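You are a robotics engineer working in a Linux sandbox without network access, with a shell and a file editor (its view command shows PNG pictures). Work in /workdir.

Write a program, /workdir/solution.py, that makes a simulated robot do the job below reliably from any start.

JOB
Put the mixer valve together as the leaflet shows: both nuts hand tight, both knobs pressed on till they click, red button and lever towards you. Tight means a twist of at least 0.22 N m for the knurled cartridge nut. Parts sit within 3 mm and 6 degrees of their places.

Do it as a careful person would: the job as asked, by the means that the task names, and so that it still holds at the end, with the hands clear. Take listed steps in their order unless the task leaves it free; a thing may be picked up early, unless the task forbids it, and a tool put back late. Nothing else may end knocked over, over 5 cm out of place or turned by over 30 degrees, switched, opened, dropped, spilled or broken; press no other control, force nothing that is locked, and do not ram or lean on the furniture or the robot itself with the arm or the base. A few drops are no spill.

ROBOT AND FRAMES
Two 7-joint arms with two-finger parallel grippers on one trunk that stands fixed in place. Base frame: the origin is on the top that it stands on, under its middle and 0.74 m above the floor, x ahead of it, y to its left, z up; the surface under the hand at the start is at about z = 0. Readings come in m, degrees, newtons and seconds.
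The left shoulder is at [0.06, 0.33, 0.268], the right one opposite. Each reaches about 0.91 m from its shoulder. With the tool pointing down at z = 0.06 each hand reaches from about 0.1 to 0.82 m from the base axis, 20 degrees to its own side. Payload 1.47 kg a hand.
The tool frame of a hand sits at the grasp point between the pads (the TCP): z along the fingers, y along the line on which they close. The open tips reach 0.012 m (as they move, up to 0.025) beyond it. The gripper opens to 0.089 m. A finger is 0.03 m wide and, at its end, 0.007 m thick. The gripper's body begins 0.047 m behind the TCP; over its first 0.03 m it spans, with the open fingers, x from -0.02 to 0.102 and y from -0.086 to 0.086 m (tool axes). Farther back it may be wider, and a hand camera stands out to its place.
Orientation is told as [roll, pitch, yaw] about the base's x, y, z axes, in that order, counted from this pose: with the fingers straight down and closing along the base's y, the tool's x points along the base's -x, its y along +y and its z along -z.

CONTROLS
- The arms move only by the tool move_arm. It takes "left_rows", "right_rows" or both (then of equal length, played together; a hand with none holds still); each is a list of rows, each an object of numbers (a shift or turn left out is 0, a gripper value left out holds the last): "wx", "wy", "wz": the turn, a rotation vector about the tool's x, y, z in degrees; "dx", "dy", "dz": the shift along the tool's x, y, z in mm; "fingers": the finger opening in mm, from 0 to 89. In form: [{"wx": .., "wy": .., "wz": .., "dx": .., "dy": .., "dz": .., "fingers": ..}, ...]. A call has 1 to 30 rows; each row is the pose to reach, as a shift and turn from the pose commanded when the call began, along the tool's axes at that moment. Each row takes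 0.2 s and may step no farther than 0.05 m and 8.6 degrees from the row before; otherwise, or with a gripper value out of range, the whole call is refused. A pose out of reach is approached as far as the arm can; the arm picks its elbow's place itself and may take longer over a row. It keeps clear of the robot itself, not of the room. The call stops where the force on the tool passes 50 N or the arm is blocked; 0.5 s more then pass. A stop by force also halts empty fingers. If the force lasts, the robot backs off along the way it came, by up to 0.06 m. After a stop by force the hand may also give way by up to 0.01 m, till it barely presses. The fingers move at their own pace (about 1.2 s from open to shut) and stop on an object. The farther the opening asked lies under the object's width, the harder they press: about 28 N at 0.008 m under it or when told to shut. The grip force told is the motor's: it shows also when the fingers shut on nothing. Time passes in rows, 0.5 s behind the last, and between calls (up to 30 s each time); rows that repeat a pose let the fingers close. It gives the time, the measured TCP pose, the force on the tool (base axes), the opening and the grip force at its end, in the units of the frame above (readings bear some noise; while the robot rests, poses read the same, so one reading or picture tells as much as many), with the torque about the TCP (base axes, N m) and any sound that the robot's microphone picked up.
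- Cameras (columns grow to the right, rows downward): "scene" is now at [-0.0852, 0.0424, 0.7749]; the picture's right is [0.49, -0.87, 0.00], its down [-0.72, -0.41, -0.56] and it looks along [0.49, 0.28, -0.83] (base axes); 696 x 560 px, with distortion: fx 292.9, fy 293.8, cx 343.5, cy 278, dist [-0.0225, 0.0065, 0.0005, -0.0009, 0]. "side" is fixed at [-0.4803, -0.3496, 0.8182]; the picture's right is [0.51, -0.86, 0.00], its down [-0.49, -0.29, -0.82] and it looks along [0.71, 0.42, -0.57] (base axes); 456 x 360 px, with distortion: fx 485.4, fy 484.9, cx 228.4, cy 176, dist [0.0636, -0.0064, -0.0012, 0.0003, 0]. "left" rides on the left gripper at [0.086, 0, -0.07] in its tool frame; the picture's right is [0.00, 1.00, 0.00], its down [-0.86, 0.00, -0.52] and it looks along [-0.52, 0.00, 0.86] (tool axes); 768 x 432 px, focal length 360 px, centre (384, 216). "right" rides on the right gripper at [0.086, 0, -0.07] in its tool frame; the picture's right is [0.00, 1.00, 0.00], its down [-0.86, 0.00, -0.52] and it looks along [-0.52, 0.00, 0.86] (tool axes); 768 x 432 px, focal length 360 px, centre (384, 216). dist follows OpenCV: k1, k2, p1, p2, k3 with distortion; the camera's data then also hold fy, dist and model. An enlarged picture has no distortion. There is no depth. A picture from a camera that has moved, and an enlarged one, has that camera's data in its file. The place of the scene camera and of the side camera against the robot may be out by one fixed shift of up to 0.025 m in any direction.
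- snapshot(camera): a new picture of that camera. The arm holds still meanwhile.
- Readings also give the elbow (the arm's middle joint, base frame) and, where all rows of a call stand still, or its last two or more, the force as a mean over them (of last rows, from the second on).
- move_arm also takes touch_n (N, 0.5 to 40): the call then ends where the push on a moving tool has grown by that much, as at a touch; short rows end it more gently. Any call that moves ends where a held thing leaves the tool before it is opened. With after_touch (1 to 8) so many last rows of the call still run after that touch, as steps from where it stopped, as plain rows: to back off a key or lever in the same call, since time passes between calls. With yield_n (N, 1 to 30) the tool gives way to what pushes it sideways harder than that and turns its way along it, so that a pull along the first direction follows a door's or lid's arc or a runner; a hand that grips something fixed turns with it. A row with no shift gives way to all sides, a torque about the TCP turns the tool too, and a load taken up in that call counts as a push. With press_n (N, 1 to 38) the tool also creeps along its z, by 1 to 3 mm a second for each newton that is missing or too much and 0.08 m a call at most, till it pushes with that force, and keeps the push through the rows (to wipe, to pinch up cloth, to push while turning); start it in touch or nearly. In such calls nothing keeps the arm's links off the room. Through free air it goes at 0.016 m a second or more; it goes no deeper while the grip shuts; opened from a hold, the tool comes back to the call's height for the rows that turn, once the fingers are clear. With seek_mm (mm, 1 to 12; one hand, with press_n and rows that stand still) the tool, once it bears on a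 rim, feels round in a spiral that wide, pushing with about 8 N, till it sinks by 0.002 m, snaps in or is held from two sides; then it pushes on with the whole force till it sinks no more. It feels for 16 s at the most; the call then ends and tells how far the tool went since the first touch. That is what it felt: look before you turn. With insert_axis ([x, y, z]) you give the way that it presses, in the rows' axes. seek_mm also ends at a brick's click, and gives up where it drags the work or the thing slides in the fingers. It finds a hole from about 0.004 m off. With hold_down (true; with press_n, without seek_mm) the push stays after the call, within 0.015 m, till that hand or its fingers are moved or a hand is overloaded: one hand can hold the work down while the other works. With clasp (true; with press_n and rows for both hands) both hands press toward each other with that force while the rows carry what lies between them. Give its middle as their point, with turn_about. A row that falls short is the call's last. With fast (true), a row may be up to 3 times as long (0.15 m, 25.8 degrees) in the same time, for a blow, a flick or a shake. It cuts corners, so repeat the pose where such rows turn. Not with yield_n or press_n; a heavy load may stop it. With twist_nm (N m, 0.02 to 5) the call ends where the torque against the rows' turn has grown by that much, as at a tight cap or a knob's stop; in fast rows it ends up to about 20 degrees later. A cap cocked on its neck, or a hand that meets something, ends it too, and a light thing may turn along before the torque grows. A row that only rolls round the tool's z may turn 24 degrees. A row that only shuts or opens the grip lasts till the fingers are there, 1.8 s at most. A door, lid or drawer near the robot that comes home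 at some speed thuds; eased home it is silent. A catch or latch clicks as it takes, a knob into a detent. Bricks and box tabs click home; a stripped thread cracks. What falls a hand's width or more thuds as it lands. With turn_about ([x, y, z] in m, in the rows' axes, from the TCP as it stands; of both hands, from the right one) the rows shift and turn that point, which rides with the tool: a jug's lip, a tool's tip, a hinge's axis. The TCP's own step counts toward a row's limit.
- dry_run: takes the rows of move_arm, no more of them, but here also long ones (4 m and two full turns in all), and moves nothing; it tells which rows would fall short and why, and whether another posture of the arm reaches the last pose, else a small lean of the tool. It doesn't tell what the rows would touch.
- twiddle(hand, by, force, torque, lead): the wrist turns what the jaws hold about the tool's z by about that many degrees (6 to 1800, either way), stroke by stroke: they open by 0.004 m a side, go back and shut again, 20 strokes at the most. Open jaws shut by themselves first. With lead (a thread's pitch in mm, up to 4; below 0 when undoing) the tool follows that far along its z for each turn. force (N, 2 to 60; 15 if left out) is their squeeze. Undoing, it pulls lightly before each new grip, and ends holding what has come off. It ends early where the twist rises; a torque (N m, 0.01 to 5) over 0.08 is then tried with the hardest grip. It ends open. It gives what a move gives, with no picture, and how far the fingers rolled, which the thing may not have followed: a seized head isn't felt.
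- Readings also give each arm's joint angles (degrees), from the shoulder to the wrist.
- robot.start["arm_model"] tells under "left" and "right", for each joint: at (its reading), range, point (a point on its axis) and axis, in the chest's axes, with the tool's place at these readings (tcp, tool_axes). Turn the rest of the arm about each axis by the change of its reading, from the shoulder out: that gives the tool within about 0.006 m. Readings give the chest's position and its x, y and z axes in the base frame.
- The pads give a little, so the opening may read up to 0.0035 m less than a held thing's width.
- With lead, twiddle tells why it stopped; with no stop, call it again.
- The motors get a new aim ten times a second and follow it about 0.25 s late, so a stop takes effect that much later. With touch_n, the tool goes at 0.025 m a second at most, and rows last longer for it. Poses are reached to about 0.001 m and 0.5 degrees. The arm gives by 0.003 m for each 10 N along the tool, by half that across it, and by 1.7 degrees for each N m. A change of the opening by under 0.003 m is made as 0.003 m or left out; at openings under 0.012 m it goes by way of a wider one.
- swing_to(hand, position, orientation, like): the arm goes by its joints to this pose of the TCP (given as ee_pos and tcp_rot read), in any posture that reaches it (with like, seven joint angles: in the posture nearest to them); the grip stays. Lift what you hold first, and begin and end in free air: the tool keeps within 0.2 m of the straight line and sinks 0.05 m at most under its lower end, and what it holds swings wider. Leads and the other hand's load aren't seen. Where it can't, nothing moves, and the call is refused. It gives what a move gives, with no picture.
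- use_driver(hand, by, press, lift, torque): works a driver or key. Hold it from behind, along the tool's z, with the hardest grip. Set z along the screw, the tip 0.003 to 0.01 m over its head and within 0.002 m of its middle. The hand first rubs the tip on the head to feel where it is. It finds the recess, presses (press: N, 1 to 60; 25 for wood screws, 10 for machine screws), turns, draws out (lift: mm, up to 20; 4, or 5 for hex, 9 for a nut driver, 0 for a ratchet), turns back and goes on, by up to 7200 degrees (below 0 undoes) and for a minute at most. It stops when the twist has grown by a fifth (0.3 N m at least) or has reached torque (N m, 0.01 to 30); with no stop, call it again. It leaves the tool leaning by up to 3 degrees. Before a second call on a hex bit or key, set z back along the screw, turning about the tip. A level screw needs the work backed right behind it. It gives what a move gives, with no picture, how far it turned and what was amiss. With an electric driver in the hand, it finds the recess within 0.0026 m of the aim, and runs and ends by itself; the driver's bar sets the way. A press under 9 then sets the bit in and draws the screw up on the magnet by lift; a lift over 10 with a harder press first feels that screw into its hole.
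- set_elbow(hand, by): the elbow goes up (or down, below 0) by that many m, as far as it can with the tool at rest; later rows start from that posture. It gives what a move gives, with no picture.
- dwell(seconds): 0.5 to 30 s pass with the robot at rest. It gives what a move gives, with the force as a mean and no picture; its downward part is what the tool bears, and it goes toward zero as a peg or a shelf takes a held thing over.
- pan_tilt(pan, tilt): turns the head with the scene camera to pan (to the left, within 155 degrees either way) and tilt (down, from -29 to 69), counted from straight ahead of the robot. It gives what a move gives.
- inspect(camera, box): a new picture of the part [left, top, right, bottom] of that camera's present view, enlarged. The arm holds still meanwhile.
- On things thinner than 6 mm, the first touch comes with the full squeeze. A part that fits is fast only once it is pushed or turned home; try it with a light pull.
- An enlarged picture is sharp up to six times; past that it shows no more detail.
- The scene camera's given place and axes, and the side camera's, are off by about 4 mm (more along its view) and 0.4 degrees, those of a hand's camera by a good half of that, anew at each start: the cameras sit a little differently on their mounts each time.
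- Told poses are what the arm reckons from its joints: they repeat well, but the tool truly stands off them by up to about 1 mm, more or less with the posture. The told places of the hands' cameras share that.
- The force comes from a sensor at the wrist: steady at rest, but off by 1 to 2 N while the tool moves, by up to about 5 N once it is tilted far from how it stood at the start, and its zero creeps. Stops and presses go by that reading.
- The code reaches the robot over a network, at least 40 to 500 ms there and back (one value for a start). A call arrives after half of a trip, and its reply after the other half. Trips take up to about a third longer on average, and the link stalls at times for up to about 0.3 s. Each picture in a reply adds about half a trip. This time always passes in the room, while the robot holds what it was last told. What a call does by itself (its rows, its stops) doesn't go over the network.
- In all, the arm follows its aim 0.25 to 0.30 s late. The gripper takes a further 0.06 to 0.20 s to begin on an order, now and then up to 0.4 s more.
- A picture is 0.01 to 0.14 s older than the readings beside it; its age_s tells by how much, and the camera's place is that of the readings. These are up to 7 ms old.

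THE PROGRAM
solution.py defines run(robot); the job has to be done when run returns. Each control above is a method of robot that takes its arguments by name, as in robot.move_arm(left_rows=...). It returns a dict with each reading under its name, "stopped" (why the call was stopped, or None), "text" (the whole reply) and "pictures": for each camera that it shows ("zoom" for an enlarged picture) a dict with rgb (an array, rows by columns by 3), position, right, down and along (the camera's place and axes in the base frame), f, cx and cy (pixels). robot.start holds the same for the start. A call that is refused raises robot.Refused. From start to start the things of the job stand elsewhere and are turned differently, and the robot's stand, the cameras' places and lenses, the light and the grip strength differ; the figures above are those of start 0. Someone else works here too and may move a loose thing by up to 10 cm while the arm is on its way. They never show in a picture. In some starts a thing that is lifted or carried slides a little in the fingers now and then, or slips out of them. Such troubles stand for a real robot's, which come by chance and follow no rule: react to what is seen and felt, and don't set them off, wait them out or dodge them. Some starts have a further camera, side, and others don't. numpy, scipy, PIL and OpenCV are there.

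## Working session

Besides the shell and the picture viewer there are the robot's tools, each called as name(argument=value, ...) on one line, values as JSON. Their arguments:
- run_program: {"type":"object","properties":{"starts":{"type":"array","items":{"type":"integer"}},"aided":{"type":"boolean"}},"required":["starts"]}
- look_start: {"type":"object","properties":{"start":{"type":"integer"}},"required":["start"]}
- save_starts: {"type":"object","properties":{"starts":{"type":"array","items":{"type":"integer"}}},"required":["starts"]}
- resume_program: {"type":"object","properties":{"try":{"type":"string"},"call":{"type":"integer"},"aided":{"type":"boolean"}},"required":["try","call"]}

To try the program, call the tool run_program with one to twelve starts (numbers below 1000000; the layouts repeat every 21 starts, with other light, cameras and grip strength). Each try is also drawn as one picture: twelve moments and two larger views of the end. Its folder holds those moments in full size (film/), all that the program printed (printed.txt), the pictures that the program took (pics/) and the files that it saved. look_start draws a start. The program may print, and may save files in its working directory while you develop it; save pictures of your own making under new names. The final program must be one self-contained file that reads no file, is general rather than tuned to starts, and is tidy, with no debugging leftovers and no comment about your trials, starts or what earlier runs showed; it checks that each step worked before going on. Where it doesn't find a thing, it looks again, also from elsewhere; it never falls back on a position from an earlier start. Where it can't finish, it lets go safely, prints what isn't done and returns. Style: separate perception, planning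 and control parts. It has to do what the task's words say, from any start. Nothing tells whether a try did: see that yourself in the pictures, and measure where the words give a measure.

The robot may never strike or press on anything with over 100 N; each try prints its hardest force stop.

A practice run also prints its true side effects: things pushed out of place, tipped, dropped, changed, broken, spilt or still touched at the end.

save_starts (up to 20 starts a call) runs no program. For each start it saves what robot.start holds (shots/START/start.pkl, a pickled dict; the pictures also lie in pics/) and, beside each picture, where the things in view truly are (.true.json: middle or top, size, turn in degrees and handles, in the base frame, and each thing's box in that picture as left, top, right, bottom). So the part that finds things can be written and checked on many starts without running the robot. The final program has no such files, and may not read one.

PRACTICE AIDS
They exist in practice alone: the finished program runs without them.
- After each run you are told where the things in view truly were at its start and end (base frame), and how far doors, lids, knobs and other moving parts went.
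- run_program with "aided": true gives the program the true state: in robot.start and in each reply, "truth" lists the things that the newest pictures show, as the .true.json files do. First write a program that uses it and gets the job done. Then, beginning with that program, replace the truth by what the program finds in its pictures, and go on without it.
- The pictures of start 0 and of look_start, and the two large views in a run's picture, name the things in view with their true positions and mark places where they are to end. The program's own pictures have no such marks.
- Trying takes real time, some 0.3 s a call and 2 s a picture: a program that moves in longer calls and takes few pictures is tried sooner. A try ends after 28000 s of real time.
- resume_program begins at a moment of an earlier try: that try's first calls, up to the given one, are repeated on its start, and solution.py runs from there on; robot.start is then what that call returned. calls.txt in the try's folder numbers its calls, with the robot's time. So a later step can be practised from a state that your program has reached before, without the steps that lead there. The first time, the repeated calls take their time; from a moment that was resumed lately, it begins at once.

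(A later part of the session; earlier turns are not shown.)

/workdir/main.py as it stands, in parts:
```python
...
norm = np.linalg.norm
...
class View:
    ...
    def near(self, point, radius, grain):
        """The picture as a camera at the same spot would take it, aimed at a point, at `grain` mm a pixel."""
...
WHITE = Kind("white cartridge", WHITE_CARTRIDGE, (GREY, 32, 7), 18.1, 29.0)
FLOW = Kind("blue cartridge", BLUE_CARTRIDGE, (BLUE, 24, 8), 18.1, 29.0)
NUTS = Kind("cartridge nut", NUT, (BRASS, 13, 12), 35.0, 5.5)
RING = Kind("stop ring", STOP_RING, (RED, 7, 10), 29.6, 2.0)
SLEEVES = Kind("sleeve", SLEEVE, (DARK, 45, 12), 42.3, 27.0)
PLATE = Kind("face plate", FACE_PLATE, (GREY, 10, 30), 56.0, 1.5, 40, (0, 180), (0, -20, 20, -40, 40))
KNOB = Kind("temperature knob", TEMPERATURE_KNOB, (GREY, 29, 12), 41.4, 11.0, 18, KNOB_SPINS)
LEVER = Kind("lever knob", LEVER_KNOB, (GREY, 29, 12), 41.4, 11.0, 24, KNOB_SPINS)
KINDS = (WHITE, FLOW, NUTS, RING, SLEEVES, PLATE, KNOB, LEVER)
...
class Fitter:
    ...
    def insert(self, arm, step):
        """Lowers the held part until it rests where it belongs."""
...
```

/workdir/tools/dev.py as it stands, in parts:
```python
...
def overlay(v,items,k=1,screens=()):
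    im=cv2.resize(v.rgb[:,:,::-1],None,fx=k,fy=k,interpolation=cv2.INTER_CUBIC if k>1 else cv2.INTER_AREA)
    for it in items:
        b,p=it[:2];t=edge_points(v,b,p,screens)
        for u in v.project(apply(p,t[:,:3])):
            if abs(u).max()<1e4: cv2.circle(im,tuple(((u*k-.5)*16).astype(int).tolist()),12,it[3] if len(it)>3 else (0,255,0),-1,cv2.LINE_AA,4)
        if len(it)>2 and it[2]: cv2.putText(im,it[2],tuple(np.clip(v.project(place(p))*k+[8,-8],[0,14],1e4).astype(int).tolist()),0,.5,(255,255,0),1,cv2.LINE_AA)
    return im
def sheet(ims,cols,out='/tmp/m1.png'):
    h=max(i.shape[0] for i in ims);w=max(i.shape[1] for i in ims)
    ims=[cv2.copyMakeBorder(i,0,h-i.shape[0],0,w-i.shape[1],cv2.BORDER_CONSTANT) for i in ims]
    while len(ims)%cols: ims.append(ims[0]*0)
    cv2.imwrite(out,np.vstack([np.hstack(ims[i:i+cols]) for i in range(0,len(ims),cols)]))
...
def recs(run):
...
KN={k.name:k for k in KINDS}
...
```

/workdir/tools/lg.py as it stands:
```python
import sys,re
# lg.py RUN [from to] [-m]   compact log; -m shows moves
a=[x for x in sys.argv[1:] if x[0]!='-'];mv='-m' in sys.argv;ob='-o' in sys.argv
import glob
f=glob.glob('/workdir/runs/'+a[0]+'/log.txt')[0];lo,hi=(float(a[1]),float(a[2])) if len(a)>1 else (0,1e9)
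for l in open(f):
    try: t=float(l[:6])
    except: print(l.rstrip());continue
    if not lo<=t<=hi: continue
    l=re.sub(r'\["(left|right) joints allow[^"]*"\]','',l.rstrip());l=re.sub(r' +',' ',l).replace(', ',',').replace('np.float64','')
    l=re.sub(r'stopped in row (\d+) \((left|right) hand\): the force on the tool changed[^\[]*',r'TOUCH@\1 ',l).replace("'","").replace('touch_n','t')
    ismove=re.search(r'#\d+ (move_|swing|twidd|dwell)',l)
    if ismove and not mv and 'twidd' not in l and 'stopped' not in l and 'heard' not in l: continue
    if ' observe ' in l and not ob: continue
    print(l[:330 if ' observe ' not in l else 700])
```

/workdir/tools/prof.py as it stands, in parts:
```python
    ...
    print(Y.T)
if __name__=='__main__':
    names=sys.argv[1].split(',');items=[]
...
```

run_program(starts=[21,23,24,25,26,27,28,32,33,35,37,41], aided=true)

```text
start 21: the program ran to its end; ended at 234 s after 159 calls; force stops 0; side effects: none; picture: runs/018_start21/film.png
truly, at the start (base frame, m): white thermostatic cartridge middle [0.178, -0.085, 0.031], turned 144.0 degrees; chrome sleeve middle [0.485, 0.102, 0.023], turned -135.0 degrees; blue flow cartridge middle [0.705, 0.399, 0.031], turned 117.0 degrees; chrome sleeve middle [0.241, -0.106, 0.023], turned -159.0 degrees; red stop ring middle [0.605, 0.391, 0.005], turned -111.0 degrees; chrome face plate middle [0.355, 0.444, 0.005], turned -26.0 degrees; knurled cartridge nut middle [0.545, 0.307, 0.008], turned -95.0 degrees; temperature knob middle [0.51, 0.475, 0.015], turned 154.0 degrees; knurled cartridge nut middle [0.134, 0.019, 0.008], turned 37.0 degrees; lever knob middle [0.237, 0.354, 0.015], turned -168.0 degrees; leaflet middle [0.563, -0.05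, 0.133], turned -127.0 degrees
truly, at the end (base frame, m): white thermostatic cartridge middle [0.178, -0.085, 0.031], turned 144.0 degrees; chrome sleeve middle [0.485, 0.102, 0.023], turned -135.0 degrees; blue flow cartridge middle [0.389, 0.368, 0.012], turned 64.0 degrees; chrome sleeve middle [0.285, 0.349, 0.021], turned -146.0 degrees; red stop ring middle [0.312, 0.159, 0.005], turned 1.0 degrees; chrome face plate middle [0.349, 0.237, 0.018], turned -122.0 degrees; knurled cartridge nut middle [0.545, 0.307, 0.008], turned -95.0 degrees; temperature knob middle [0.143, 0.304, 0.015], turned -138.0 degrees; knurled cartridge nut middle [0.326, 0.189, 0.008], turned -91.0 degrees; lever knob middle [0.237, 0.354, 0.015], turned -168.0 degrees; leaflet middle [0.563, -0.05, 0.133], turned -127.0 degrees
nut 0 8 32; temperature 178 15 86; sleeve 0 23 156; blue 90 12 135; ring 0 5 36; plate 10 18 39; t 234.1 real 567 cpu 21

start 23: the program ran to its end; ended at 161 s after 117 calls; force stops 0; side effects: none; picture: runs/018_start23/film.png
truly, at the start (base frame, m): white thermostatic cartridge middle [0.443, 0.078, 0.031], turned -45.0 degrees; chrome sleeve middle [0.365, 0.336, 0.023], turned 27.0 degrees; blue flow cartridge middle [0.575, 0.209, 0.031], turned -122.0 degrees; chrome sleeve middle [0.217, 0.02, 0.023], turned -15.0 degrees; red stop ring middle [0.138, 0.099, 0.005], turned 35.0 degrees; chrome face plate middle [0.224, 0.328, 0.005], turned -57.0 degrees; knurled cartridge nut middle [0.603, 0.275, 0.008], turned -178.0 degrees; temperature knob middle [0.527, 0.321, 0.015], turned -107.0 degrees; knurled cartridge nut middle [0.408, 0.268, 0.008], turned 157.0 degrees; lever knob middle [0.256, 0.126,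 0.015], turned 82.0 degrees; leaflet middle [0.561, -0.051, 0.133], turned -143.0 degrees
truly, at the end (base frame, m): white thermostatic cartridge middle [0.53, 0.099, 0.012], turned 37.0 degrees; chrome sleeve middle [0.365, 0.336, 0.023], turned 27.0 degrees; blue flow cartridge middle [0.38, 0.406, 0.012], turned -120.0 degrees; chrome sleeve middle [0.106, 0.14, 0.023], turned 99.0 degrees; red stop ring middle [0.104, 0.136, 0.005], turned 21.0 degrees; chrome face plate middle [0.224, 0.328, 0.005], turned -57.0 degrees; knurled cartridge nut middle [0.603, 0.275, 0.008], turned -178.0 degrees; temperature knob middle [0.528, 0.323, 0.015], turned -113.0 degrees; knurled cartridge nut middle [0.474, 0.358, 0.008], turned 98.0 degrees; lever knob middle [0.565, 0.21, 0.015], turned -69.0 degrees; leaflet middle [0.561, -0.051, 0.133], turned -143.0 degrees
white 90 12 100; nut 180 8 88; 104 travel Setback('there is no free way')
blue 90 12 123; lever 180 15 119; t 160.8 real 414 cpu 17

start 24: the program ran to its end; ended at 262 s after 161 calls; force stops 0; side effects: none; picture: runs/018_start24/film.png
truly, at the start (base frame, m): white thermostatic cartridge middle [0.268, -0.041, 0.031], turned -121.0 degrees; chrome sleeve middle [0.651, 0.284, 0.023], turned -125.0 degrees; blue flow cartridge middle [0.534, 0.505, 0.031], turned -17.0 degrees; chrome sleeve middle [0.254, -0.126, 0.023], turned -19.0 degrees; red stop ring middle [0.36, 0.458, 0.005], turned 32.0 degrees; chrome face plate middle [0.155, 0.221, 0.005], turned 70.0 degrees; knurled cartridge nut middle [0.535, 0.305, 0.008], turned 80.0 degrees; temperature knob middle [0.34, 0.214, 0.015], turned -10.0 degrees; knurled cartridge nut middle [0.256, 0.34, 0.008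], turned 95.0 degrees; lever knob middle [0.081, 0.08, 0.015], turned 163.0 degrees; leaflet middle [0.528, 0.022, 0.133], turned -133.0 degrees
truly, at the end (base frame, m): white thermostatic cartridge middle [0.267, -0.041, 0.031], turned -121.0 degrees; chrome sleeve middle [0.46, 0.418, 0.021], turned 68.0 degrees; blue flow cartridge middle [0.194, 0.147, 0.012], turned -130.0 degrees; chrome sleeve middle [0.254, -0.126, 0.023], turned -19.0 degrees; red stop ring middle [0.536, 0.268, 0.005], turned -52.0 degrees; chrome face plate middle [0.154, 0.221, 0.005], turned 71.0 degrees; knurled cartridge nut middle [0.535, 0.305, 0.008], turned 80.0 degrees; temperature knob middle [0.274, 0.245, 0.015], turned 12.0 degrees; knurled cartridge nut middle [0.377, 0.227, 0.008], turned -123.0 degrees; lever knob middle [0.528, 0.167, 0.025], turned -76.0 degrees; leaflet middle [0.529, 0.021, 0.133], turned -134.0 degrees
55 travel Setback('there is no free way')
nut 0 8 83; temperature 0 15 88; sleeve 90 21 178; blue 90 12 83; lever 60 25 108; ring 0 5 5; t 261.6 real 612 cpu 22

start 25: the program ran to its end; ended at 264 s after 158 calls; force stops 0; side effects: bv heat core was dropped, not set down; bv flow core was dropped, not set down; bv heat knob was dropped, not set down; bv flow knob was dropped, not set down; picture: runs/018_start25/film.png
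truly, at the start (base frame, m): white thermostatic cartridge middle [0.213, -0.148, 0.031], turned -20.0 degrees; chrome sleeve middle [0.602, 0.237, 0.023], turned 133.0 degrees; blue flow cartridge middle [0.393, 0.026, 0.031], turned -41.0 degrees; chrome sleeve middle [0.158, 0.054, 0.023], turned 27.0 degrees; red stop ring middle [0.618, 0.345, 0.005], turned 157.0 degrees; chrome face plate middle [0.234, 0.232, 0.011], turned -91.0 degrees; knurled cartridge nut middle [0.376, 0.293, 0.008], turned -115.0 degrees; temperature knob middle [0.431, 0.36, 0.015], turned 148.0 degrees; knurled cartridge nut middle [0.149, -0.137, 0.008], turned 56.0 degrees; lever knob middle [0.105, 0.145, 0.015], turned 164.0 degrees; leaflet middle [0.564, -0.05, 0.133], turned -126.0 degrees
truly, at the end (base frame, m): white thermostatic cartridge middle [0.516, 0.158, 0.012], turned 25.0 degrees; chrome sleeve middle [0.28, -0.065, 0.021], turned 22.0 degrees; blue flow cartridge middle [0.385, 0.238, 0.012], turned 171.0 degrees; chrome sleeve middle [0.158, 0.054, 0.023], turned 27.0 degrees; red stop ring middle [0.462, 0.001, 0.015], turned 160.0 degrees; chrome face plate middle [0.234, 0.232, 0.011], turned -91.0 degrees; knurled cartridge nut middle [0.301, 0.342, 0.008], turned -117.0 degrees; temperature knob middle [0.369, 0.346, 0.019], turned -101.0 degrees; knurled cartridge nut middle [0.149, -0.137, 0.008], turned 56.0 degrees; lever knob middle [0.307, 0.289, 0.015], turned 60.0 degrees; leaflet middle [0.564, -0.05, 0.133], turned -126.0 degrees
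white 90 12 86; temperature 90 19 34; sleeve 0 23 86; blue 90 12 77; lever 180 15 43; ring 90 15 135; t 262.9 real 592 cpu 29

start 26: the program ran to its end; ended at 257 s after 141 calls; force stops 0; side effects: none; picture: runs/018_start26/film.png
truly, at the start (base frame, m): white thermostatic cartridge middle [0.231, 0.161, 0.031], turned -136.0 degrees; chrome sleeve middle [0.407, 0.139, 0.023], turned -8.0 degrees; blue flow cartridge middle [0.099, 0.065, 0.031], turned 156.0 degrees; chrome sleeve middle [0.079, -0.224, 0.023], turned -83.0 degrees; red stop ring middle [0.473, 0.18, 0.005], turned 64.0 degrees; chrome face plate middle [0.24, 0.29, 0.005], turned -41.0 degrees; knurled cartridge nut middle [0.389, 0.24, 0.008], turned -122.0 degrees; temperature knob middle [0.342, 0.349, 0.015], turned -93.0 degrees; knurled cartridge nut middle [0.298, 0.006, 0.008], turned 91.0 degrees; lever knob middle [0.233, -0.071, 0.015], turned -144.0 degrees; leaflet middle [0.459, -0.065, 0.133], turned -133.0 degrees
truly, at the end (base frame, m): white thermostatic cartridge middle [0.289, 0.323, 0.012], turned 21.0 degrees; chrome sleeve middle [0.407, 0.139, 0.023], turned -8.0 degrees; blue flow cartridge middle [0.22, 0.163, 0.012], turned 126.0 degrees; chrome sleeve middle [0.018, 0.196, 0.023], turned 149.0 degrees; red stop ring middle [0.271, 0.23, 0.014], turned 67.0 degrees; chrome face plate middle [0.24, 0.289, 0.005], turned -41.0 degrees; knurled cartridge nut middle [0.156, 0.114, 0.008], turned -134.0 degrees; temperature knob middle [0.342, 0.351, 0.015], turned -94.0 degrees; knurled cartridge nut middle [0.298, 0.006, 0.008], turned 91.0 degrees; lever knob middle [0.292, -0.028, 0.015], turned -171.0 degrees; leaflet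 middle [0.459, -0.065, 0.133], turned -133.0 degrees
white 90 12 36; nut 180 8 70; sleeve 0 23 98; blue 90 12 50; ring 0 14 42; 236 travel Setback('there is no free way')
t 256.8 real 587 cpu 66

start 27: the program ran to its end; ended at 206 s after 147 calls; force stops 0; side effects: none; picture: runs/018_start27/film.png
truly, at the start (base frame, m): white thermostatic cartridge middle [0.249, -0.009, 0.031], turned 112.0 degrees; chrome sleeve middle [0.449, 0.299, 0.023], turned 78.0 degrees; blue flow cartridge middle [0.391, 0.273, 0.031], turned 130.0 degrees; chrome sleeve middle [0.096, -0.019, 0.023], turned -18.0 degrees; red stop ring middle [0.541, 0.359, 0.005], turned 110.0 degrees; chrome face plate middle [0.243, 0.314, 0.005], turned 50.0 degrees; knurled cartridge nut middle [0.545, 0.275, 0.008], turned 44.0 degrees; temperature knob middle [0.392, 0.418, 0.015], turned -147.0 degrees; knurled cartridge nut middle [0.269, -0.155, 0.008], turned -110.0 degrees; lever knob middle [0.204, 0.164, 0.015], turned 47.0 degrees; leaflet middle [0.583, 0.025, 0.133], turned -122.0 degrees
truly, at the end (base frame, m): white thermostatic cartridge middle [0.199, 0.264, 0.021], turned -116.0 degrees; chrome sleeve middle [0.485, 0.121, 0.021], turned 136.0 degrees; blue flow cartridge middle [0.418, 0.248, 0.025], turned 114.0 degrees; chrome sleeve middle [0.096, -0.019, 0.023], turned -18.0 degrees; red stop ring middle [0.288, 0.192, 0.008], turned -148.0 degrees; chrome face plate middle [0.243, 0.314, 0.005], turned 50.0 degrees; knurled cartridge nut middle [0.545, 0.275, 0.008], turned 44.0 degrees; temperature knob middle [0.393, 0.35, 0.015], turned 73.0 degrees; knurled cartridge nut middle [0.108, 0.137, 0.018], turned -142.0 degrees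; lever knob middle [0.457, 0.092, 0.023], turned 30.0 degrees; leaflet middle [0.584, 0.025, 0.133], turned -122.0 degrees
white 90 21 54; nut 90 18 29; temperature 0 15 53; sleeve 90 21 104; lever 165 23 84; ring 14 8 52; t 205.4 real 502 cpu 21

start 28: the program ran to its end; ended at 242 s after 159 calls; force stops 0; side effects: none; picture: runs/018_start28/film.png
truly, at the start (base frame, m): white thermostatic cartridge middle [0.208, 0.266, 0.031], turned 86.0 degrees; chrome sleeve middle [0.606, 0.299, 0.023], turned 126.0 degrees; blue flow cartridge middle [0.406, 0.475, 0.031], turned 144.0 degrees; chrome sleeve middle [0.123, 0.198, 0.023], turned -7.0 degrees; red stop ring middle [0.403, 0.258, 0.005], turned -97.0 degrees; chrome face plate middle [0.314, 0.393, 0.005], turned -38.0 degrees; knurled cartridge nut middle [0.579, 0.236, 0.008], turned -126.0 degrees; temperature knob middle [0.683, 0.384, 0.015], turned -111.0 degrees; knurled cartridge nut middle [0.125, 0.056, 0.008], turned 168.0 degrees; lever knob middle [0.157, -0.033, 0.015], turned -52.0 degrees; leaflet middle [0.593, 0.02, 0.133], turned -141.0 degrees
truly, at the end (base frame, m): white thermostatic cartridge middle [0.199, 0.073, 0.012], turned 173.0 degrees; chrome sleeve middle [0.284, 0.279, 0.023], turned -158.0 degrees; blue flow cartridge middle [0.254, 0.301, 0.012], turned -25.0 degrees; chrome sleeve middle [0.123, 0.198, 0.023], turned -7.0 degrees; red stop ring middle [0.281, 0.173, 0.005], turned -124.0 degrees; chrome face plate middle [0.313, 0.393, 0.005], turned -39.0 degrees; knurled cartridge nut middle [0.262, 0.112, 0.008], turned -132.0 degrees; temperature knob middle [0.738, 0.347, 0.015], turned -110.0 degrees; knurled cartridge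 nut middle [0.125, 0.056, 0.008], turned 168.0 degrees; lever knob middle [0.489, 0.397, 0.016], turned 168.0 degrees; leaflet middle [0.593, 0.02, 0.133], turned -141.0 degrees
white 90 12 70; nut 0 8 62; sleeve 0 23 90; blue 90 12 168; lever 90 16 104; ring 0 5 27; t 241.4 real 565 cpu 20

start 32: the program ran to its end; ended at 239 s after 152 calls; force stops 0; side effects: bv heat nut on the floor; bv heat knob was dropped, not set down; bv heat core was dropped, not set down; bv heat nut was dropped, not set down; picture: runs/018_start32/film.png
truly, at the start (base frame, m): white thermostatic cartridge middle [0.189, 0.021, 0.031], turned -81.0 degrees; chrome sleeve middle [0.275, 0.408, 0.023], turned -114.0 degrees; blue flow cartridge middle [0.308, 0.537, 0.031], turned 115.0 degrees; chrome sleeve middle [0.419, -0.164, 0.023], turned -4.0 degrees; red stop ring middle [0.204, 0.345, 0.005], turned 80.0 degrees; chrome face plate middle [0.255, 0.17, 0.017], turned -90.0 degrees; knurled cartridge nut middle [0.385, 0.453, 0.008], turned 77.0 degrees; temperature knob middle [0.156, 0.208, 0.015], turned -80.0 degrees; knurled cartridge nut middle [0.21, -0.104, 0.008], turned -135.0 degrees; lever knob middle [0.421, 0.004, 0.015], turned -1.0 degrees; leaflet middle [0.624, 0.215, 0.133], turned -96.0 degrees
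truly, at the end (base frame, m): white thermostatic cartridge middle [0.436, 0.342, 0.012], turned -174.0 degrees; chrome sleeve middle [0.153, 0.132, 0.023], turned -145.0 degrees; blue flow cartridge middle [0.41, -0.042, 0.012], turned 68.0 degrees; chrome sleeve middle [0.419, -0.164, 0.023], turned -4.0 degrees; red stop ring middle [0.304, 0.036, 0.005], turned 40.0 degrees; chrome face plate middle [0.255, 0.17, 0.017], turned -90.0 degrees; knurled cartridge nut middle [0.716, 1.006, -0.732], turned -2.0 degrees; temperature knob middle [0.494, 0.243, 0.019], turned 25.0 degrees; knurled cartridge nut middle [0.21, -0.104, 0.008], turned -135.0 degrees; lever knob middle [0.421, 0.004, 0.015], turned -1.0 degrees; leaflet middle [0.624, 0.215, 0.133], turned -96.0 degrees
white 90 12 166; nut 0 8 258; temperature 90 19 100; sleeve 0 23 43; blue 90 12 146; ring 0 5 74; t 238.6 real 588 cpu 19

start 33: the program ran to its end; ended at 227 s after 138 calls; force stops 0; side effects: none; picture: runs/018_start33/film.png
truly, at the start (base frame, m): white thermostatic cartridge middle [0.254, 0.044, 0.031], turned -48.0 degrees; chrome sleeve middle [0.667, 0.29, 0.023], turned -113.0 degrees; blue flow cartridge middle [0.578, 0.293, 0.031], turned 7.0 degrees; chrome sleeve middle [0.152, 0.034, 0.023], turned 68.0 degrees; red stop ring middle [0.291, 0.329, 0.005], turned 140.0 degrees; chrome face plate middle [0.24, 0.222, 0.012], turned -45.0 degrees; knurled cartridge nut middle [0.413, 0.317, 0.008], turned 173.0 degrees; temperature knob middle [0.568, 0.388, 0.015], turned -42.0 degrees; knurled cartridge nut middle [0.261, -0.058, 0.008], turned -113.0 degrees; lever knob middle [0.208, 0.128, 0.015], turned 45.0 degrees; leaflet middle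 [0.55, 0.006, 0.133], turned -130.0 degrees
truly, at the end (base frame, m): white thermostatic cartridge middle [0.215, 0.07, 0.031], turned -97.0 degrees; chrome sleeve middle [0.667, 0.29, 0.023], turned -113.0 degrees; blue flow cartridge middle [0.43, 0.356, 0.012], turned 69.0 degrees; chrome sleeve middle [0.267, 0.371, 0.023], turned -48.0 degrees; red stop ring middle [0.291, 0.329, 0.005], turned 140.0 degrees; chrome face plate middle [0.251, 0.054, 0.016], turned 75.0 degrees; knurled cartridge nut middle [0.413, 0.317, 0.008], turned 173.0 degrees; temperature knob middle [0.159, 0.149, 0.015], turned -23.0 degrees; knurled cartridge nut middle [0.337, 0.188, 0.008], turned 29.0 degrees; lever knob middle [0.209, 0.128, 0.015], turned 42.0 degrees; leaflet middle [0.55, 0.006, 0.133], turned -130.0 degrees
nut 180 8 72; temperature 0 15 12; sleeve 180 23 66; blue 90 12 34; plate 24 16 72; t 226.1 real 540 cpu 17

start 35: the program ran to its end; ended at 250 s after 146 calls; force stops 0; side effects: none; picture: runs/018_start35/film.png
truly, at the start (base frame, m): white thermostatic cartridge middle [0.481, 0.094, 0.031], turned -130.0 degrees; chrome sleeve middle [0.604, 0.45, 0.023], turned -109.0 degrees; blue flow cartridge middle [0.44, 0.307, 0.031], turned -90.0 degrees; chrome sleeve middle [0.106, 0.018, 0.023], turned -138.0 degrees; red stop ring middle [0.351, 0.331, 0.005], turned 127.0 degrees; chrome face plate middle [0.205, 0.174, 0.011], turned -71.0 degrees; knurled cartridge nut middle [0.466, 0.355, 0.008], turned 37.0 degrees; temperature knob middle [0.515, 0.274, 0.015], turned -68.0 degrees; knurled cartridge nut middle [0.173, -0.177, 0.008], turned -129.0 degrees; lever knob middle [0.329, -0.061, 0.015],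 turned -16.0 degrees; leaflet middle [0.566, -0.055, 0.133], turned -131.0 degrees
truly, at the end (base frame, m): white thermostatic cartridge middle [0.346, 0.236, 0.011], turned -70.0 degrees; chrome sleeve middle [0.385, 0.238, 0.023], turned -20.0 degrees; blue flow cartridge middle [0.44, 0.307, 0.031], turned -90.0 degrees; chrome sleeve middle [0.106, 0.018, 0.023], turned -138.0 degrees; red stop ring middle [0.483, 0.034, 0.005], turned -13.0 degrees; chrome face plate middle [0.388, 0.361, 0.011], turned -97.0 degrees; knurled cartridge nut middle [0.471, 0.283, 0.016], turned 136.0 degrees; temperature knob middle [0.518, 0.277, 0.015], turned -67.0 degrees; knurled cartridge nut middle [0.173, -0.177, 0.008], turned -129.0 degrees; lever knob middle [0.567, 0.112, 0.026], turned -36.0 degrees; leaflet middle [0.567, -0.056, 0.133], turned -131.0 degrees
white 90 12 52; nut 146 16 43; sleeve 95 23 44; lever 90 26 164; ring 180 5 110; plate 4 11 33; t 248.6 real 591 cpu 19

start 37: the program ran to its end; ended at 246 s after 161 calls; force stops 0; side effects: none; picture: runs/018_start37/film.png
truly, at the start (base frame, m): white thermostatic cartridge middle [0.34, -0.021, 0.031], turned -137.0 degrees; chrome sleeve middle [0.341, 0.213, 0.023], turned -15.0 degrees; blue flow cartridge middle [0.503, 0.147, 0.031], turned -65.0 degrees; chrome sleeve middle [0.336, -0.144, 0.023], turned 64.0 degrees; red stop ring middle [0.64, 0.299, 0.005], turned -101.0 degrees; chrome face plate middle [0.372, 0.349, 0.005], turned 162.0 degrees; knurled cartridge nut middle [0.498, 0.28, 0.008], turned 178.0 degrees; temperature knob middle [0.582, 0.34, 0.015], turned -10.0 degrees; knurled cartridge nut middle [0.239, 0.107, 0.008], turned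 118.0 degrees; lever knob middle [0.222, 0.001, 0.015], turned 76.0 degrees; leaflet middle [0.624, 0.012, 0.133], turned -132.0 degrees
truly, at the end (base frame, m): white thermostatic cartridge middle [0.298, 0.147, 0.012], turned 112.0 degrees; chrome sleeve middle [0.341, 0.213, 0.023], turned -15.0 degrees; blue flow cartridge middle [0.277, 0.044, 0.012], turned 16.0 degrees; chrome sleeve middle [0.406, -0.056, 0.023], turned 11.0 degrees; red stop ring middle [0.299, -0.023, 0.005], turned -74.0 degrees; chrome face plate middle [0.305, 0.325, 0.012], turned 117.0 degrees; knurled cartridge nut middle [0.172, 0.073, 0.008], turned 116.0 degrees; temperature knob middle [0.483, 0.333, 0.015], turned -78.0 degrees; knurled cartridge nut middle [0.242, 0.106, 0.008], turned 117.0 degrees; lever knob middle [0.222, 0.001, 0.015], turned 76.0 degrees; leaflet middle [0.624, 0.012, 0.133], turned -132.0 degrees
white 90 12 56; nut 0 8 46; temperature 178 15 77; sleeve 180 23 128; blue 90 12 75; ring 0 5 37; plate 5 12 25; t 245.6 real 613 cpu 20

start 41: the program ran to its end; ended at 170 s after 119 calls; force stops 0; side effects: none; picture: runs/018_start41/film.png
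truly, at the start (base frame, m): white thermostatic cartridge middle [0.266, 0.052, 0.031], turned -79.0 degrees; chrome sleeve middle [0.464, 0.346, 0.023], turned 42.0 degrees; blue flow cartridge middle [0.542, 0.142, 0.031], turned 47.0 degrees; chrome sleeve middle [0.41, 0.028, 0.023], turned 155.0 degrees; red stop ring middle [0.337, 0.191, 0.005], turned 76.0 degrees; chrome face plate middle [0.258, 0.277, 0.011], turned 86.0 degrees; knurled cartridge nut middle [0.624, 0.402, 0.008], turned 47.0 degrees; temperature knob middle [0.515, 0.436, 0.015], turned -38.0 degrees; knurled cartridge nut middle [0.301, -0.041, 0.008], turned -14.0 degrees; lever knob middle [0.129, 0.121, 0.015], turned 33.0 degrees; leaflet middle [0.565, -0.043, 0.133], turned -141.0 degrees
truly, at the end (base frame, m): white thermostatic cartridge middle [0.471, 0.38, 0.012], turned 89.0 degrees; chrome sleeve middle [0.464, 0.346, 0.023], turned 42.0 degrees; blue flow cartridge middle [0.224, -0.032, 0.012], turned -25.0 degrees; chrome sleeve middle [0.41, 0.028, 0.023], turned 155.0 degrees; red stop ring middle [0.276, 0.214, 0.024], turned 76.0 degrees; chrome face plate middle [0.258, 0.277, 0.011], turned 86.0 degrees; knurled cartridge nut middle [0.624, 0.402, 0.008], turned 47.0 degrees; temperature knob middle [0.515, 0.436, 0.015], turned -38.0 degrees; knurled cartridge nut middle [0.462, 0.022, 0.018], turned 103.0 degrees; lever knob middle [0.086, 0.185, 0.015], turned 36.0 degrees; leaflet middle [0.565, -0.043, 0.133], turned -141.0 degrees
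white 90 12 105; nut 90 18 162; blue 90 12 61; 143 travel Setback('there is no free way')
ring 4 24 34; t 169.9 real 446 cpu 16
```

```bash
cd /workdir; for n in 21 23 24 25 26 27 28 32 33 35 37 41; do echo "== $n"; python3 tools/lg.py 018_start$n | grep -E "mount error|skip|EXC|REFUSED|None|refind.* 0\.[0-5][0-9] \[.*was" | cut -c1-190; done
```

```text
== 21
 13.8 #17 mount error [-1.57 -1.02 -2.31 0.18 -0.06 -0.03] valve [ 395.38 141.3 0. -0. -0. -135.16] [0.75,0.76,0.69]
 26.9 #25 mount error [ 2.52 0.29 -1.79 -0.16 0. -0.02] valve [ 395.59 140.84 0. -0. -0. -135. ] [0.76,0.74,0.73]
 171.2 #120 skip Setback(the fingers missed the lever knob)
== 23
 13.1 #17 mount error [ 2.17 -0.27 -1.22 0.24 0.04 0. ] valve [ 395.85 141.86 0. -0. -0. -135.04] [0.78,0.71,0.7]
 25.7 #25 mount error [-1.14 0.33 -2.27 -0.1 -0.03 -0.01] valve [ 395.95 141.33 0. -0. -0. -134.97] [0.72,0.67,0.63]
 104.1 #79 EXC in travel Setback(there is no free way)
 104.1 #79 skip Setback(there is no free way)
== 24
 16.3 #17 mount error [-1.79 4.57 -1.52 0.02 -0.07 -0.03] valve [ 395.9 140.94 0. -0. -0. -135.11] [0.75,0.73,0.67]
 28.9 #25 mount error [-0.36 -2.17 1.46 0.05 0.1 0.06] valve [ 395.62 141.26 0. -0. -0. -135.43] [0.77,0.74,0.73]
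 54.8 #44 EXC in travel Setback(there is no free way)
 54.8 #44 skip Setback(there is no free way)
== 25
 15.4 #17 mount error [-0.73 -2.26 -1.81 0.12 -0.04 -0.02] valve [ 360.74 106.72 0. -0. -0. -134.92] [0.69,0.75,0.74]
 27.6 #25 mount error [ 1.8 0.98 3.39 -0.09 0.03 0. ] valve [ 360.47 105.79 0. -0. -0. -135.16] [0.77,0.71,0.75]
 90.9 #64 skip Setback(the fingers missed the cartridge nut)
== 26
 14.8 #17 mount error [-3.8 -0.71 1.85 0.02 -0.01 0.03] valve [ 254.88 71.15 0. -0. -0. -134.94] [0.58,0.53,0.61]
 26.4 #25 mount error [ 1.97 -0.43 -0.87 0.04 -0.03 -0.04] valve [ 254.01 70.25 0. -0. -0. -135.5 ] [0.75,0.7,0.7]
 211.9 #124 skip Setback(the fingers missed the lever knob)
 235.6 #139 plan_travel 19.1s None
 235.6 #139 EXC in travel Setback(there is no free way)
 235.6 #139 skip Setback(there is no free way)
== 27
 12.6 #17 mount error [-0.45 0.33 -1.2 0.22 -0.02 -0.01] valve [ 395.99 141.22 0. -0. -0. -135.14] [0.7,0.63,0.75]
 23.6 #25 mount error [-2.59 0.48 0.13 -0.04 -0.04 -0. ] valve [ 396.17 141.85 0. -0. -0. -135.03] [0.75,0.75,0.65]
== 28
 15.5 #17 mount error [-2.69 1.66 0.62 0.21 0.01 0.02] valve [ 395.87 140.75 0. -0. -0. -135.01] [0.76,0.72,0.75]
 27.5 #25 mount error [ 0.96 -1.21 -2.31 -0.09 0.02 0.01] valve [ 395.22 141.02 0. -0. -0. -134.9 ] [0.78,0.72,0.71]
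 116.2 #83 skip Setback(the fingers missed the temperature knob)
== 32
 15.3 #17 mount error [-0.69 -1.19 2.13 0.02 -0.2 -0.12] valve [379.98 180. 0. 0. 0. -89.97] [0.72,0.71,0.76]
 27.4 #25 mount error [-0.41 -0.32 -0.52 0.06 -0.08 -0.04] valve [380.28 180.25 0. -0. -0. -90.09] [0.73,0.77,0.77]
== 33
 17.6 #17 mount error [-0.96 -0.74 1.68 0.16 -0.01 0. ] valve [ 395.9 141.35 0. -0. -0. -135.14] [0.75,0.74,0.71]
 31.3 #25 mount error [-0.59 -0.45 -3.16 0.08 0.01 0.01] valve [ 395.59 141.63 -0. -0. -0. -134.92] [0.76,0.76,0.72]
 59.5 #44 skip Slipped(array([252.9,43.3,111.6]))
== 35
 19.7 #17 mount error [ 0.85 0.95 1.95 0.02 -0.04 -0.03] valve [ 396.1 141.76 0. -0. -0. -135.05] [0.71,0.67,0.75]
 33.8 #25 mount error [-0.25 -0.28 -4.34 -0.03 0.08 0.05] valve [ 395.83 140.99 0. -0. -0. -134.9 ] [0.77,0.73,0.67]
== 37
 16.1 #17 mount error [ 1.33 0.56 1.27 0. -0.09 -0.06] valve [ 395.76 141.46 0. -0. -0. -135.16] [0.74,0.74,0.73]
 28.5 #25 mount error [ 0.47 1.75 2.34 -0.08 0.03 0.02] valve [ 395.74 141.57 0. -0. -0. -135.17] [0.78,0.77,0.71]
== 41
 13.5 #17 mount error [-0.6 -0.95 -0.51 -0.01 0.07 0.05] valve [ 395.77 141.59 0. -0. -0. -135.28] [0.66,0.68,0.75]
 24.8 #25 mount error [ 2.03 3.83 2.97 0.03 -0.13 -0.09] valve [ 396.13 141.41 0. -0. -0. -135.08] [0.77,0.71,0.72]
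 143.3 #101 EXC in travel Setback(there is no free way)
 143.3 #101 skip Setback(there is no free way)
```

```bash
cd /workdir; python3 tools/lg.py 018_start21 28 45 -o | cut -c1-600; echo; python3 tools/lg.py 018_start21 155 172 -m | cut -c1-260; echo;  python3 tools/lg.py 018_start25 78 91 -m | cut -c1-260; echo; python3 tools/lg.py 018_start26 198 212 -m | cut -c1-260; echo; python3 tools/lg.py 018_start28 104 117 -m | cut -c1-260
```

```text
 32.0 #36 scene shift [-7.6,-7.4,-12.1]
 32.0 #36 leaflet 0.8 [562.1,-50.6,0.0,-0.0,-0.0,-127.4]
 32.0 #36 observe 1.7s blue cartridge 0.71 [704.9,396.3,0.0] y0.0 t0.0 | cartridge nut 0.91 [133.4,20.2,0.0] y0.0 t0.0 | cartridge nut 0.89 [546.0,305.4,0.0] y0.0 t0.0 | stop ring 0.93 [607.0,388.7,0.0] y0.0 t0.0 | sleeve 0.86 [483.3,100.6,0.0] y0.0 t0.0 | sleeve 0.84 [239.3,-104.9,0.0] y0.0 t0.0 | face plate 0.73 [352.3,437.3,10.1] y-26.8 t0.0 | temperature knob 0.72 [511.1,471.4,0.0] y154.4 t0.0 | lever knob 0.81 [240.6,340.5,0.0] y-169.2 t0.0
 32.0 #36 plan_grasp 0.3s (right,94.05,INDIRECT,[132.4,19.2,32.9],lean 15,[75,10,0,141,11,43,21])
 39.7 #39 observe 1.2s white cartridge 0.74 [178.0,-86.4,0.0] y0.0 t0.0 | blue cartridge 0.71 [704.9,396.3,0.0] y0.0 t0.0 | cartridge nut 0.95 [133.4,18.0,0.0] y0.0 t0.0 | cartridge nut 0.89 [546.0,305.4,0.0] y0.0 t0.0 | stop ring 0.93 [607.0,388.7,0.0] y0.0 t0.0 | sleeve 0.87 [241.4,-105.8,0.0] y0.0 t0.0 | sleeve 0.86 [483.3,100.6,0.0] y0.0 t0.0 | face plate 0.73 [352.3,437.3,10.1] y-26.8 t0.0 | temperature knob 0.72 [511.1,471.4,0.0] y154.4 t0.0 | lever knob 0.81 [240.6,340.5,0.0] y-169.2 t0.0
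 39.7 #40 refind cartridge nut 0.95 [133.4,18.3,-0.4] y0.0 t0.0 was cartridge nut 0.95 [133.4,18.0,0.0] y0.0 t0.0
 39.7 #40 plan_grasp 0.3s (right,91.2,INDIRECT,[132.4,17.3,32.5],lean 15,[75,9,0,141,11,43,21])

 155.8 #111 swing l -> [254.3,104.1,286.5] [-0.3,-0.1,33.9] q [49,-36,0,139,0,76,-97] dq 0 F [0.2,0.2,-0.1] Mz -0.01 w 79.6
 157.7 #112 swing l -> [15.9,166.5,420.5] [0.0,-0.1,-22.1] q [104,-54,1,125,0,109,-98] dq 1 F [-0.1,0.4,0.2] Mz 0.0 w 79.6
 158.8 #113 swing r -> [-87.1,-244.6,419.6] [-0.2,0.2,-76.0] q [143,-54,3,125,2,109,41] dq 7 F [0.0,0.0,0.1] Mz 0.0 w 54.1
 161.0 #114 swing r -> [127.4,-78.9,400.1] [0.0,0.0,-150.9] q [72,-40,2,122,1,97,44] dq 3 F [0.0,-0.3,-0.1] Mz 0.0 w 54.1
 163.8 #115 swing r -> [240.1,340.3,124.6] [-0.1,-0.1,-79.3] q [74,54,2,53,-2,73,-25] dq 2 F [0.0,0.0,0.1] Mz 0.0 w 54.1
 163.8 #117 refind lever knob 0.82 [239.2,340.5,-0.3] y-169.4 t0.0 was lever knob 0.83 [239.0,340.2,0.0] y-169.2 t0.0
 163.8 #117 plan_grasp 0.0s (right,72.27,INDIRECT,[239.2,340.5,34.4],lean 0,[75,59,0,58,0,62,-26])
 167.5 #118 move_ r (2,{dx: 0.4,dy: -0.7,dz: 45.2,wx: -0.1,wy: 0.1,wz: 0.1}) {t: 4.0} -> [240.0,340.9,80.0] [-0.1,-0.1,-79.4] q [74,56,2,56,-2,68,-25] F [0.1,-0.2,0.2] Mz 0.0 w 54.1
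 169.5 #119 move_ r (12,{dx: -0.2,dy: -0.8,dz: 45.6,wx: -0.1,wy: 0.1}) {t: 4.0} -> [239.7,341.0,62.1] [0.1,0.3,-79.4] q [74,57,3,58,-2,65,-25] F [-0.3,-0.1,0.6] Mz 0.01 w 54.1 TOUCH@7 
 171.2 #120 move_ r (5,{dx: -0.1,dy: -0.4,dz: -62.3,wx: 0.1,wy: -0.3}) -> [239.2,340.0,124.2] [0.2,-0.2,-79.4] q [74,54,3,53,-3,73,-24] F [0.0,-0.4,-0.1] Mz 0.0 w 54.1
 171.2 #120 skip Setback(the fingers missed the lever knob)
 172.0 #121 move_ l (1,{fingers: 80.0}) -> [16.0,166.2,420.3] [0.2,0.0,-22.0] q [104,-54,1,125,0,109,-98] F [0.0,0.3,-0.1] Mz 0.0 w 79.6

 82.1 #60 move_ l (2,{dx: -1.1,dy: -1.4,dz: 44.6,wx: -0.1,wy: 0.1}) {t: 4.0} -> [375.8,292.9,75.5] [0.0,0.0,75.0] q [7,-12,-1,159,0,33,-98] F [0.0,0.1,0.0] Mz 0.0 w 47.7
 85.2 #61 move_ l (12,{dx: -0.3,dy: 0.1,dz: 45.1}) {t: 4.0} -> [376.0,293.0,30.4] [-0.1,0.0,75.0] q [7,-3,-1,160,0,23,-98] F [-0.1,0.1,-0.2] Mz 0.0 w 47.7
 86.9 #62 move_ l (1,{fingers: 0.0}) -> [375.9,293.1,30.3] [-0.1,0.0,75.0] q [7,-3,-1,160,0,23,-98] F [-0.1,0.2,-0.1] Mz 0.0 w 0.0
 88.6 #63 move_ l (1,{fingers: 48.0}) -> [375.9,293.1,30.3] [-0.1,0.0,75.0] q [7,-3,-1,160,0,23,-98] F [-0.1,0.1,0.1] Mz 0.0 w 47.7
 90.9 #64 move_ l (7,{dx: -0.1,dz: -90.1,wx: -0.1}) -> [376.0,293.3,120.3] [0.2,0.1,75.0] q [8,-20,-1,156,0,44,-98] F [0.1,0.2,-0.2] Mz 0.0 w 47.7
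 90.9 #64 skip Setback(the fingers missed the cartridge nut)

 199.7 #117 swing l -> [240.7,-82.0,124.6] [0.1,-0.1,-38.0] q [59,4,7,130,-1,46,-151] dq 7 F [0.2,0.1,0.0] Mz -0.01 w 54.1
 199.7 #119 refind lever knob 0.77 [240.2,-81.5,1.1] y-146.6 t0.0 was lever knob 0.79 [240.8,-81.3,-0.0] y-145.8 t0.0
 199.7 #119 plan_grasp 0.0s (left,80.11,INDIRECT,[240.2,-81.5,35.8],lean 0,[66,16,0,133,0,31,-155])
 203.7 #120 move_ l (2,{dx: 0.8,dz: 43.8,wx: 0.1,wy: 0.1,wz: 3.6}) {t: 4.0} -> [240.1,-80.7,80.0] [0.0,0.1,-41.6] q [64,10,2,132,0,38,-155] F [0.2,-0.1,0.1] Mz -0.01 w 54.1
 206.7 #121 move_ l (12,{dx: -0.6,dy: -0.5,dz: 44.2,wy: -0.1}) {t: 4.0} -> [240.9,-81.7,36.2] [0.0,0.1,-41.6] q [64,16,2,133,-1,31,-154] F [0.3,-0.2,0.1] Mz 0.0 w 54.1
 208.4 #122 move_ l (1,{fingers: 0.0}) -> [240.9,-81.8,36.3] [0.0,0.1,-41.6] q [64,16,2,133,-1,31,-154] F [0.3,0.1,-0.1] Mz -0.01 w 0.0
 210.1 #123 move_ l (1,{fingers: 54.4}) -> [240.9,-81.7,36.2] [0.0,0.1,-41.6] q [64,16,2,133,-1,31,-154] F [0.2,-0.1,-0.1] Mz -0.01 w 54.5
 211.9 #124 move_ l (6,{dx: 0.9,dy: -0.3,dz: -89.6,wy: -0.1}) -> [239.7,-81.1,125.5] [-0.1,-0.1,-41.6] q [62,4,4,130,0,46,-155] F [0.1,0.0,-0.1] Mz -0.01 w 54.5
 211.9 #124 skip Setback(the fingers missed the lever knob)

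 107.7 #79 move_ l (2,{dx: 4.2,dy: -2.4,dz: 45.6,wx: -0.1,wy: 0.2,wz: 3.3}) {t: 4.0} -> [685.5,383.8,79.6] [0.2,0.0,158.0] q [-6,40,1,85,0,55,-27] F [-0.4,0.1,-0.1] Mz 0.01 w 54.7
 110.8 #80 move_ l (12,{dx: 1.0,dy: 2.0,dz: 45.1,wx: 0.2,wz: 0.2}) {t: 4.0} -> [686.5,381.0,34.6] [-0.2,0.3,157.5] q [-5,44,1,87,-1,49,-27] F [-0.1,0.3,0.3] Mz 0.01 w 54.7
 112.5 #81 move_ l (1,{fingers: 0.0}) -> [686.4,380.9,34.6] [-0.2,0.3,157.5] q [-5,44,1,87,-1,49,-27] F [-0.2,0.4,0.3] Mz 0.01 w 0.0
 114.2 #82 move_ l (1,{fingers: 54.4}) -> [686.4,380.9,34.5] [-0.2,0.3,157.5] q [-5,44,1,87,-1,49,-27] F [0.1,0.4,0.7] Mz 0.01 w 54.1
 116.2 #83 move_ l (6,{dx: -0.5,dy: -0.5,dz: -90.0,wx: -0.2,wy: -0.3,wz: -0.3}) -> [685.3,382.0,124.7] [0.1,0.1,157.5] q [-6,36,1,84,-1,60,-27] F [0.0,0.2,0.4] Mz 0.0 w 54.1
 116.2 #83 skip Setback(the fingers missed the temperature knob)
```

```bash
cd /workdir; grep -E "#119 " runs/018_start21/log.txt | cut -c1-700; grep -c "force on the tool changed" runs/01[58]_start*/log.txt | head -30; grep -h "force on the tool changed" runs/01[58]_start*/log.txt | grep "'touch_n': 4.0" | sed 's/stopped in row/ROW/; s/ (.* hand): the force on the tool changed//' | cut -c1-300
```

```text
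 169.5 #119    move_ r (12, {'dx': -0.2, 'dy': -0.8, 'dz': 45.6, 'wx': -0.1, 'wy': 0.1}) {'touch_n': 4.0} -> [239.7, 341.0, 62.1] [0.1, 0.3, -79.4] q [74, 57, 3, 58, -2, 65, -25]  F [-0.3, -0.1, 0.6] Mz 0.01 w 54.1 stopped in row 7 (right hand): the force on the tool changed by as much as was asked; the commanded pose now l 
runs/015_start1/log.txt:6
runs/015_start10/log.txt:11
runs/015_start11/log.txt:7
runs/015_start12/log.txt:7
runs/015_start2/log.txt:6
runs/015_start3/log.txt:7
runs/015_start4/log.txt:2
runs/015_start5/log.txt:3
runs/015_start6/log.txt:0
runs/015_start7/log.txt:4
runs/015_start8/log.txt:0
runs/015_start9/log.txt:1
runs/018_start21/log.txt:1
runs/018_start23/log.txt:0
runs/018_start24/log.txt:0
runs/018_start25/log.txt:0
runs/018_start26/log.txt:0
runs/018_start27/log.txt:0
runs/018_start28/log.txt:0
runs/018_start32/log.txt:0
runs/018_start33/log.txt:0
runs/018_start35/log.txt:0
runs/018_start37/log.txt:0
runs/018_start41/log.txt:0
 154.8 #75    move_ r by as much as was asked; the commanded pose now  
 481.4 #146    move_ r by as much as was asked; the commanded pose now l 
 169.5 #119    move_ r by as much as was asked; the commanded pose now l 
```

```bash
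cd /workdir; grep -h "force on the tool changed" runs/01[58]_start*/log.txt | grep "'touch_n': 4.0" | cut -c1-220; grep -l "481.4 #146" runs/015*/log.txt; grep -l "154.8 #75 " runs/015*/log.txt; sed -n 117,121p runs/018_start21/calls.txt | cut -c1-300; ls runs/018_start21/film; python3 - <<'E'
import sys;sys.path.insert(0,'/workdir/tools')
from dev import *
R=recs('018_start21')
ims=[overlay(r['view'],[(KN[r['kind']].body,r['pose'])] if r['tag']=='refind' else []) for r in R if r['view'] and r['n'] in(116,117)]
sheet(ims,2)
E
```

```text
 154.8 #75    move_ r (14, {'dx': 6.9, 'dy': 0.2, 'dz': 26.2, 'wx': 0.4, 'wy': 0.1}) {'touch_n': 4.0} -> [297.5, -40.9, 53.9] [-0.7, -15.0, -135.4] q [48, 10, 2, 135, 2, 50, 4]  F [-0.4, 0.5, 0.8] Mz 0.03 w 17.5 stopped 
 481.4 #146    move_ r (14, {'dx': -7.2, 'dy': -0.1, 'dz': 26.2}) {'touch_n': 4.0} -> [321.6, -31.6, 53.6] [-0.2, 15.1, 135.1] q [56, 7, -2, 141, -25, 37, 120]  F [-0.3, 0.1, -0.1] Mz -0.01 w 42.0 stopped in row 9 (right
 169.5 #119    move_ r (12, {'dx': -0.2, 'dy': -0.8, 'dz': 45.6, 'wx': -0.1, 'wy': 0.1}) {'touch_n': 4.0} -> [239.7, 341.0, 62.1] [0.1, 0.3, -79.4] q [74, 57, 3, 58, -2, 65, -25]  F [-0.3, -0.1, 0.6] Mz 0.01 w 54.1 stopp
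runs/015_start11/log.txt
runs/015_start10/log.txt
117 165.0 s inspect
118 167.5 s move_arm
119 169.5 s move_arm
120 171.2 s move_arm
121 172.0 s move_arm
00_0s.png
01_19s.png
02_37s.png
03_56s.png
04_75s.png
05_94s.png
06_106s.png
07_125s.png
08_149s.png
09_177s.png
10_211s.png
11_234s.png
```

View /tmp/m1.png

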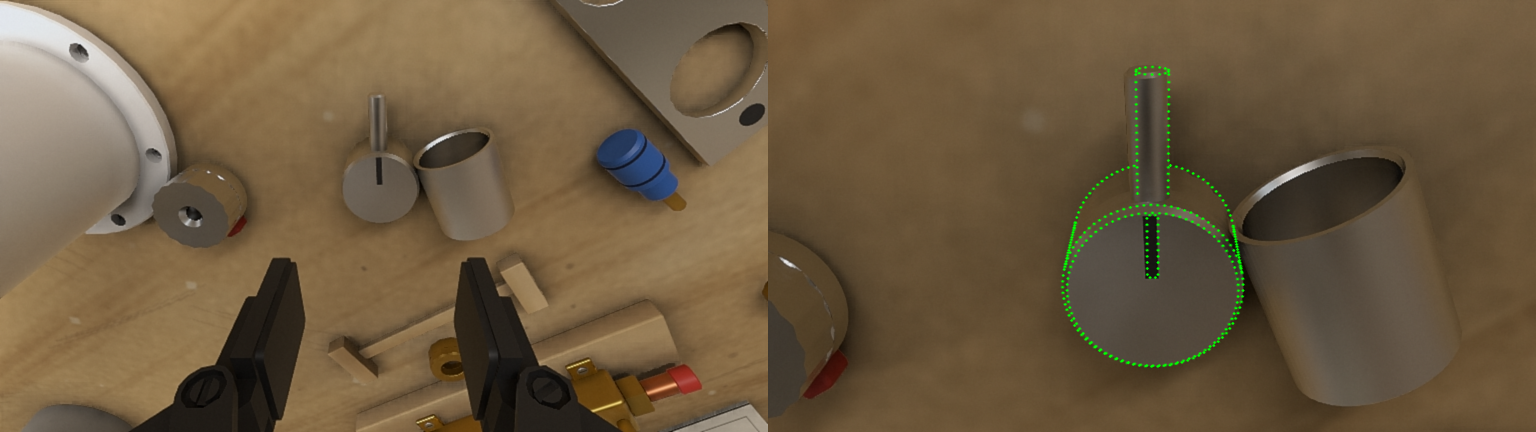

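```bash
cd /workdir; cat > tools/drops.py <<'E'
import sys;sys.path.insert(0,'/workdir/tools')
from dev import *
NAMES={'white':WHITE,'blue':FLOW,'nut':NUTS,'ring':RING,'sleeve':SLEEVES,'plate':PLATE,'temperature':KNOB,'lever':LEVER}
KEY={v.name:k for k,v in NAMES.items()}
def drops(runs=None):
    out=[]
    for d in sorted(glob.glob('/workdir/runs/018_start*')) if runs is None else runs:
        run=os.path.basename(d);R=[r for r in recs(run) if r['tag'] in('far','near','zoom')]
        for i,r in enumerate(R):
            if r['tag']=='far' and i+2<len(R) and R[i+1]['tag']=='near':
                z=R[i+2];c=sorted([t for t in z['truth'] if KEY[r['kind']] in t['name']],key=lambda t:norm(np.array(t['centre'])*1000-z['at']))
                if c: out.append(dict(run=run,kind=KN[r['kind']],far=r,near=R[i+1],zoom=z,t=c[0],c=np.array(c[0]['centre'])*1000))
    return out
if __name__=='__main__':
    D=drops();print(len(D));ims=[]
    for i,d in enumerate(D):
        if d['kind'] is PLATE or (d['kind'] in (FLOW,RING,WHITE) and d['c'][2]<13 and i%3): continue
        v=d['zoom']['view'].near(d['c'],44,44/110);im=overlay(v,[])
        cv2.putText(im,'%d t%d z%.0f'%(i,d['t']['tilt'],d['c'][2]),(4,14),0,.5,(255,255,0),1,cv2.LINE_AA);ims.append((KINDS.index(d['kind']),im))
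    sheet([im for k,im in sorted(ims,key=lambda x:x[0])],8)
E
python3 tools/drops.py
```

```text
66
```

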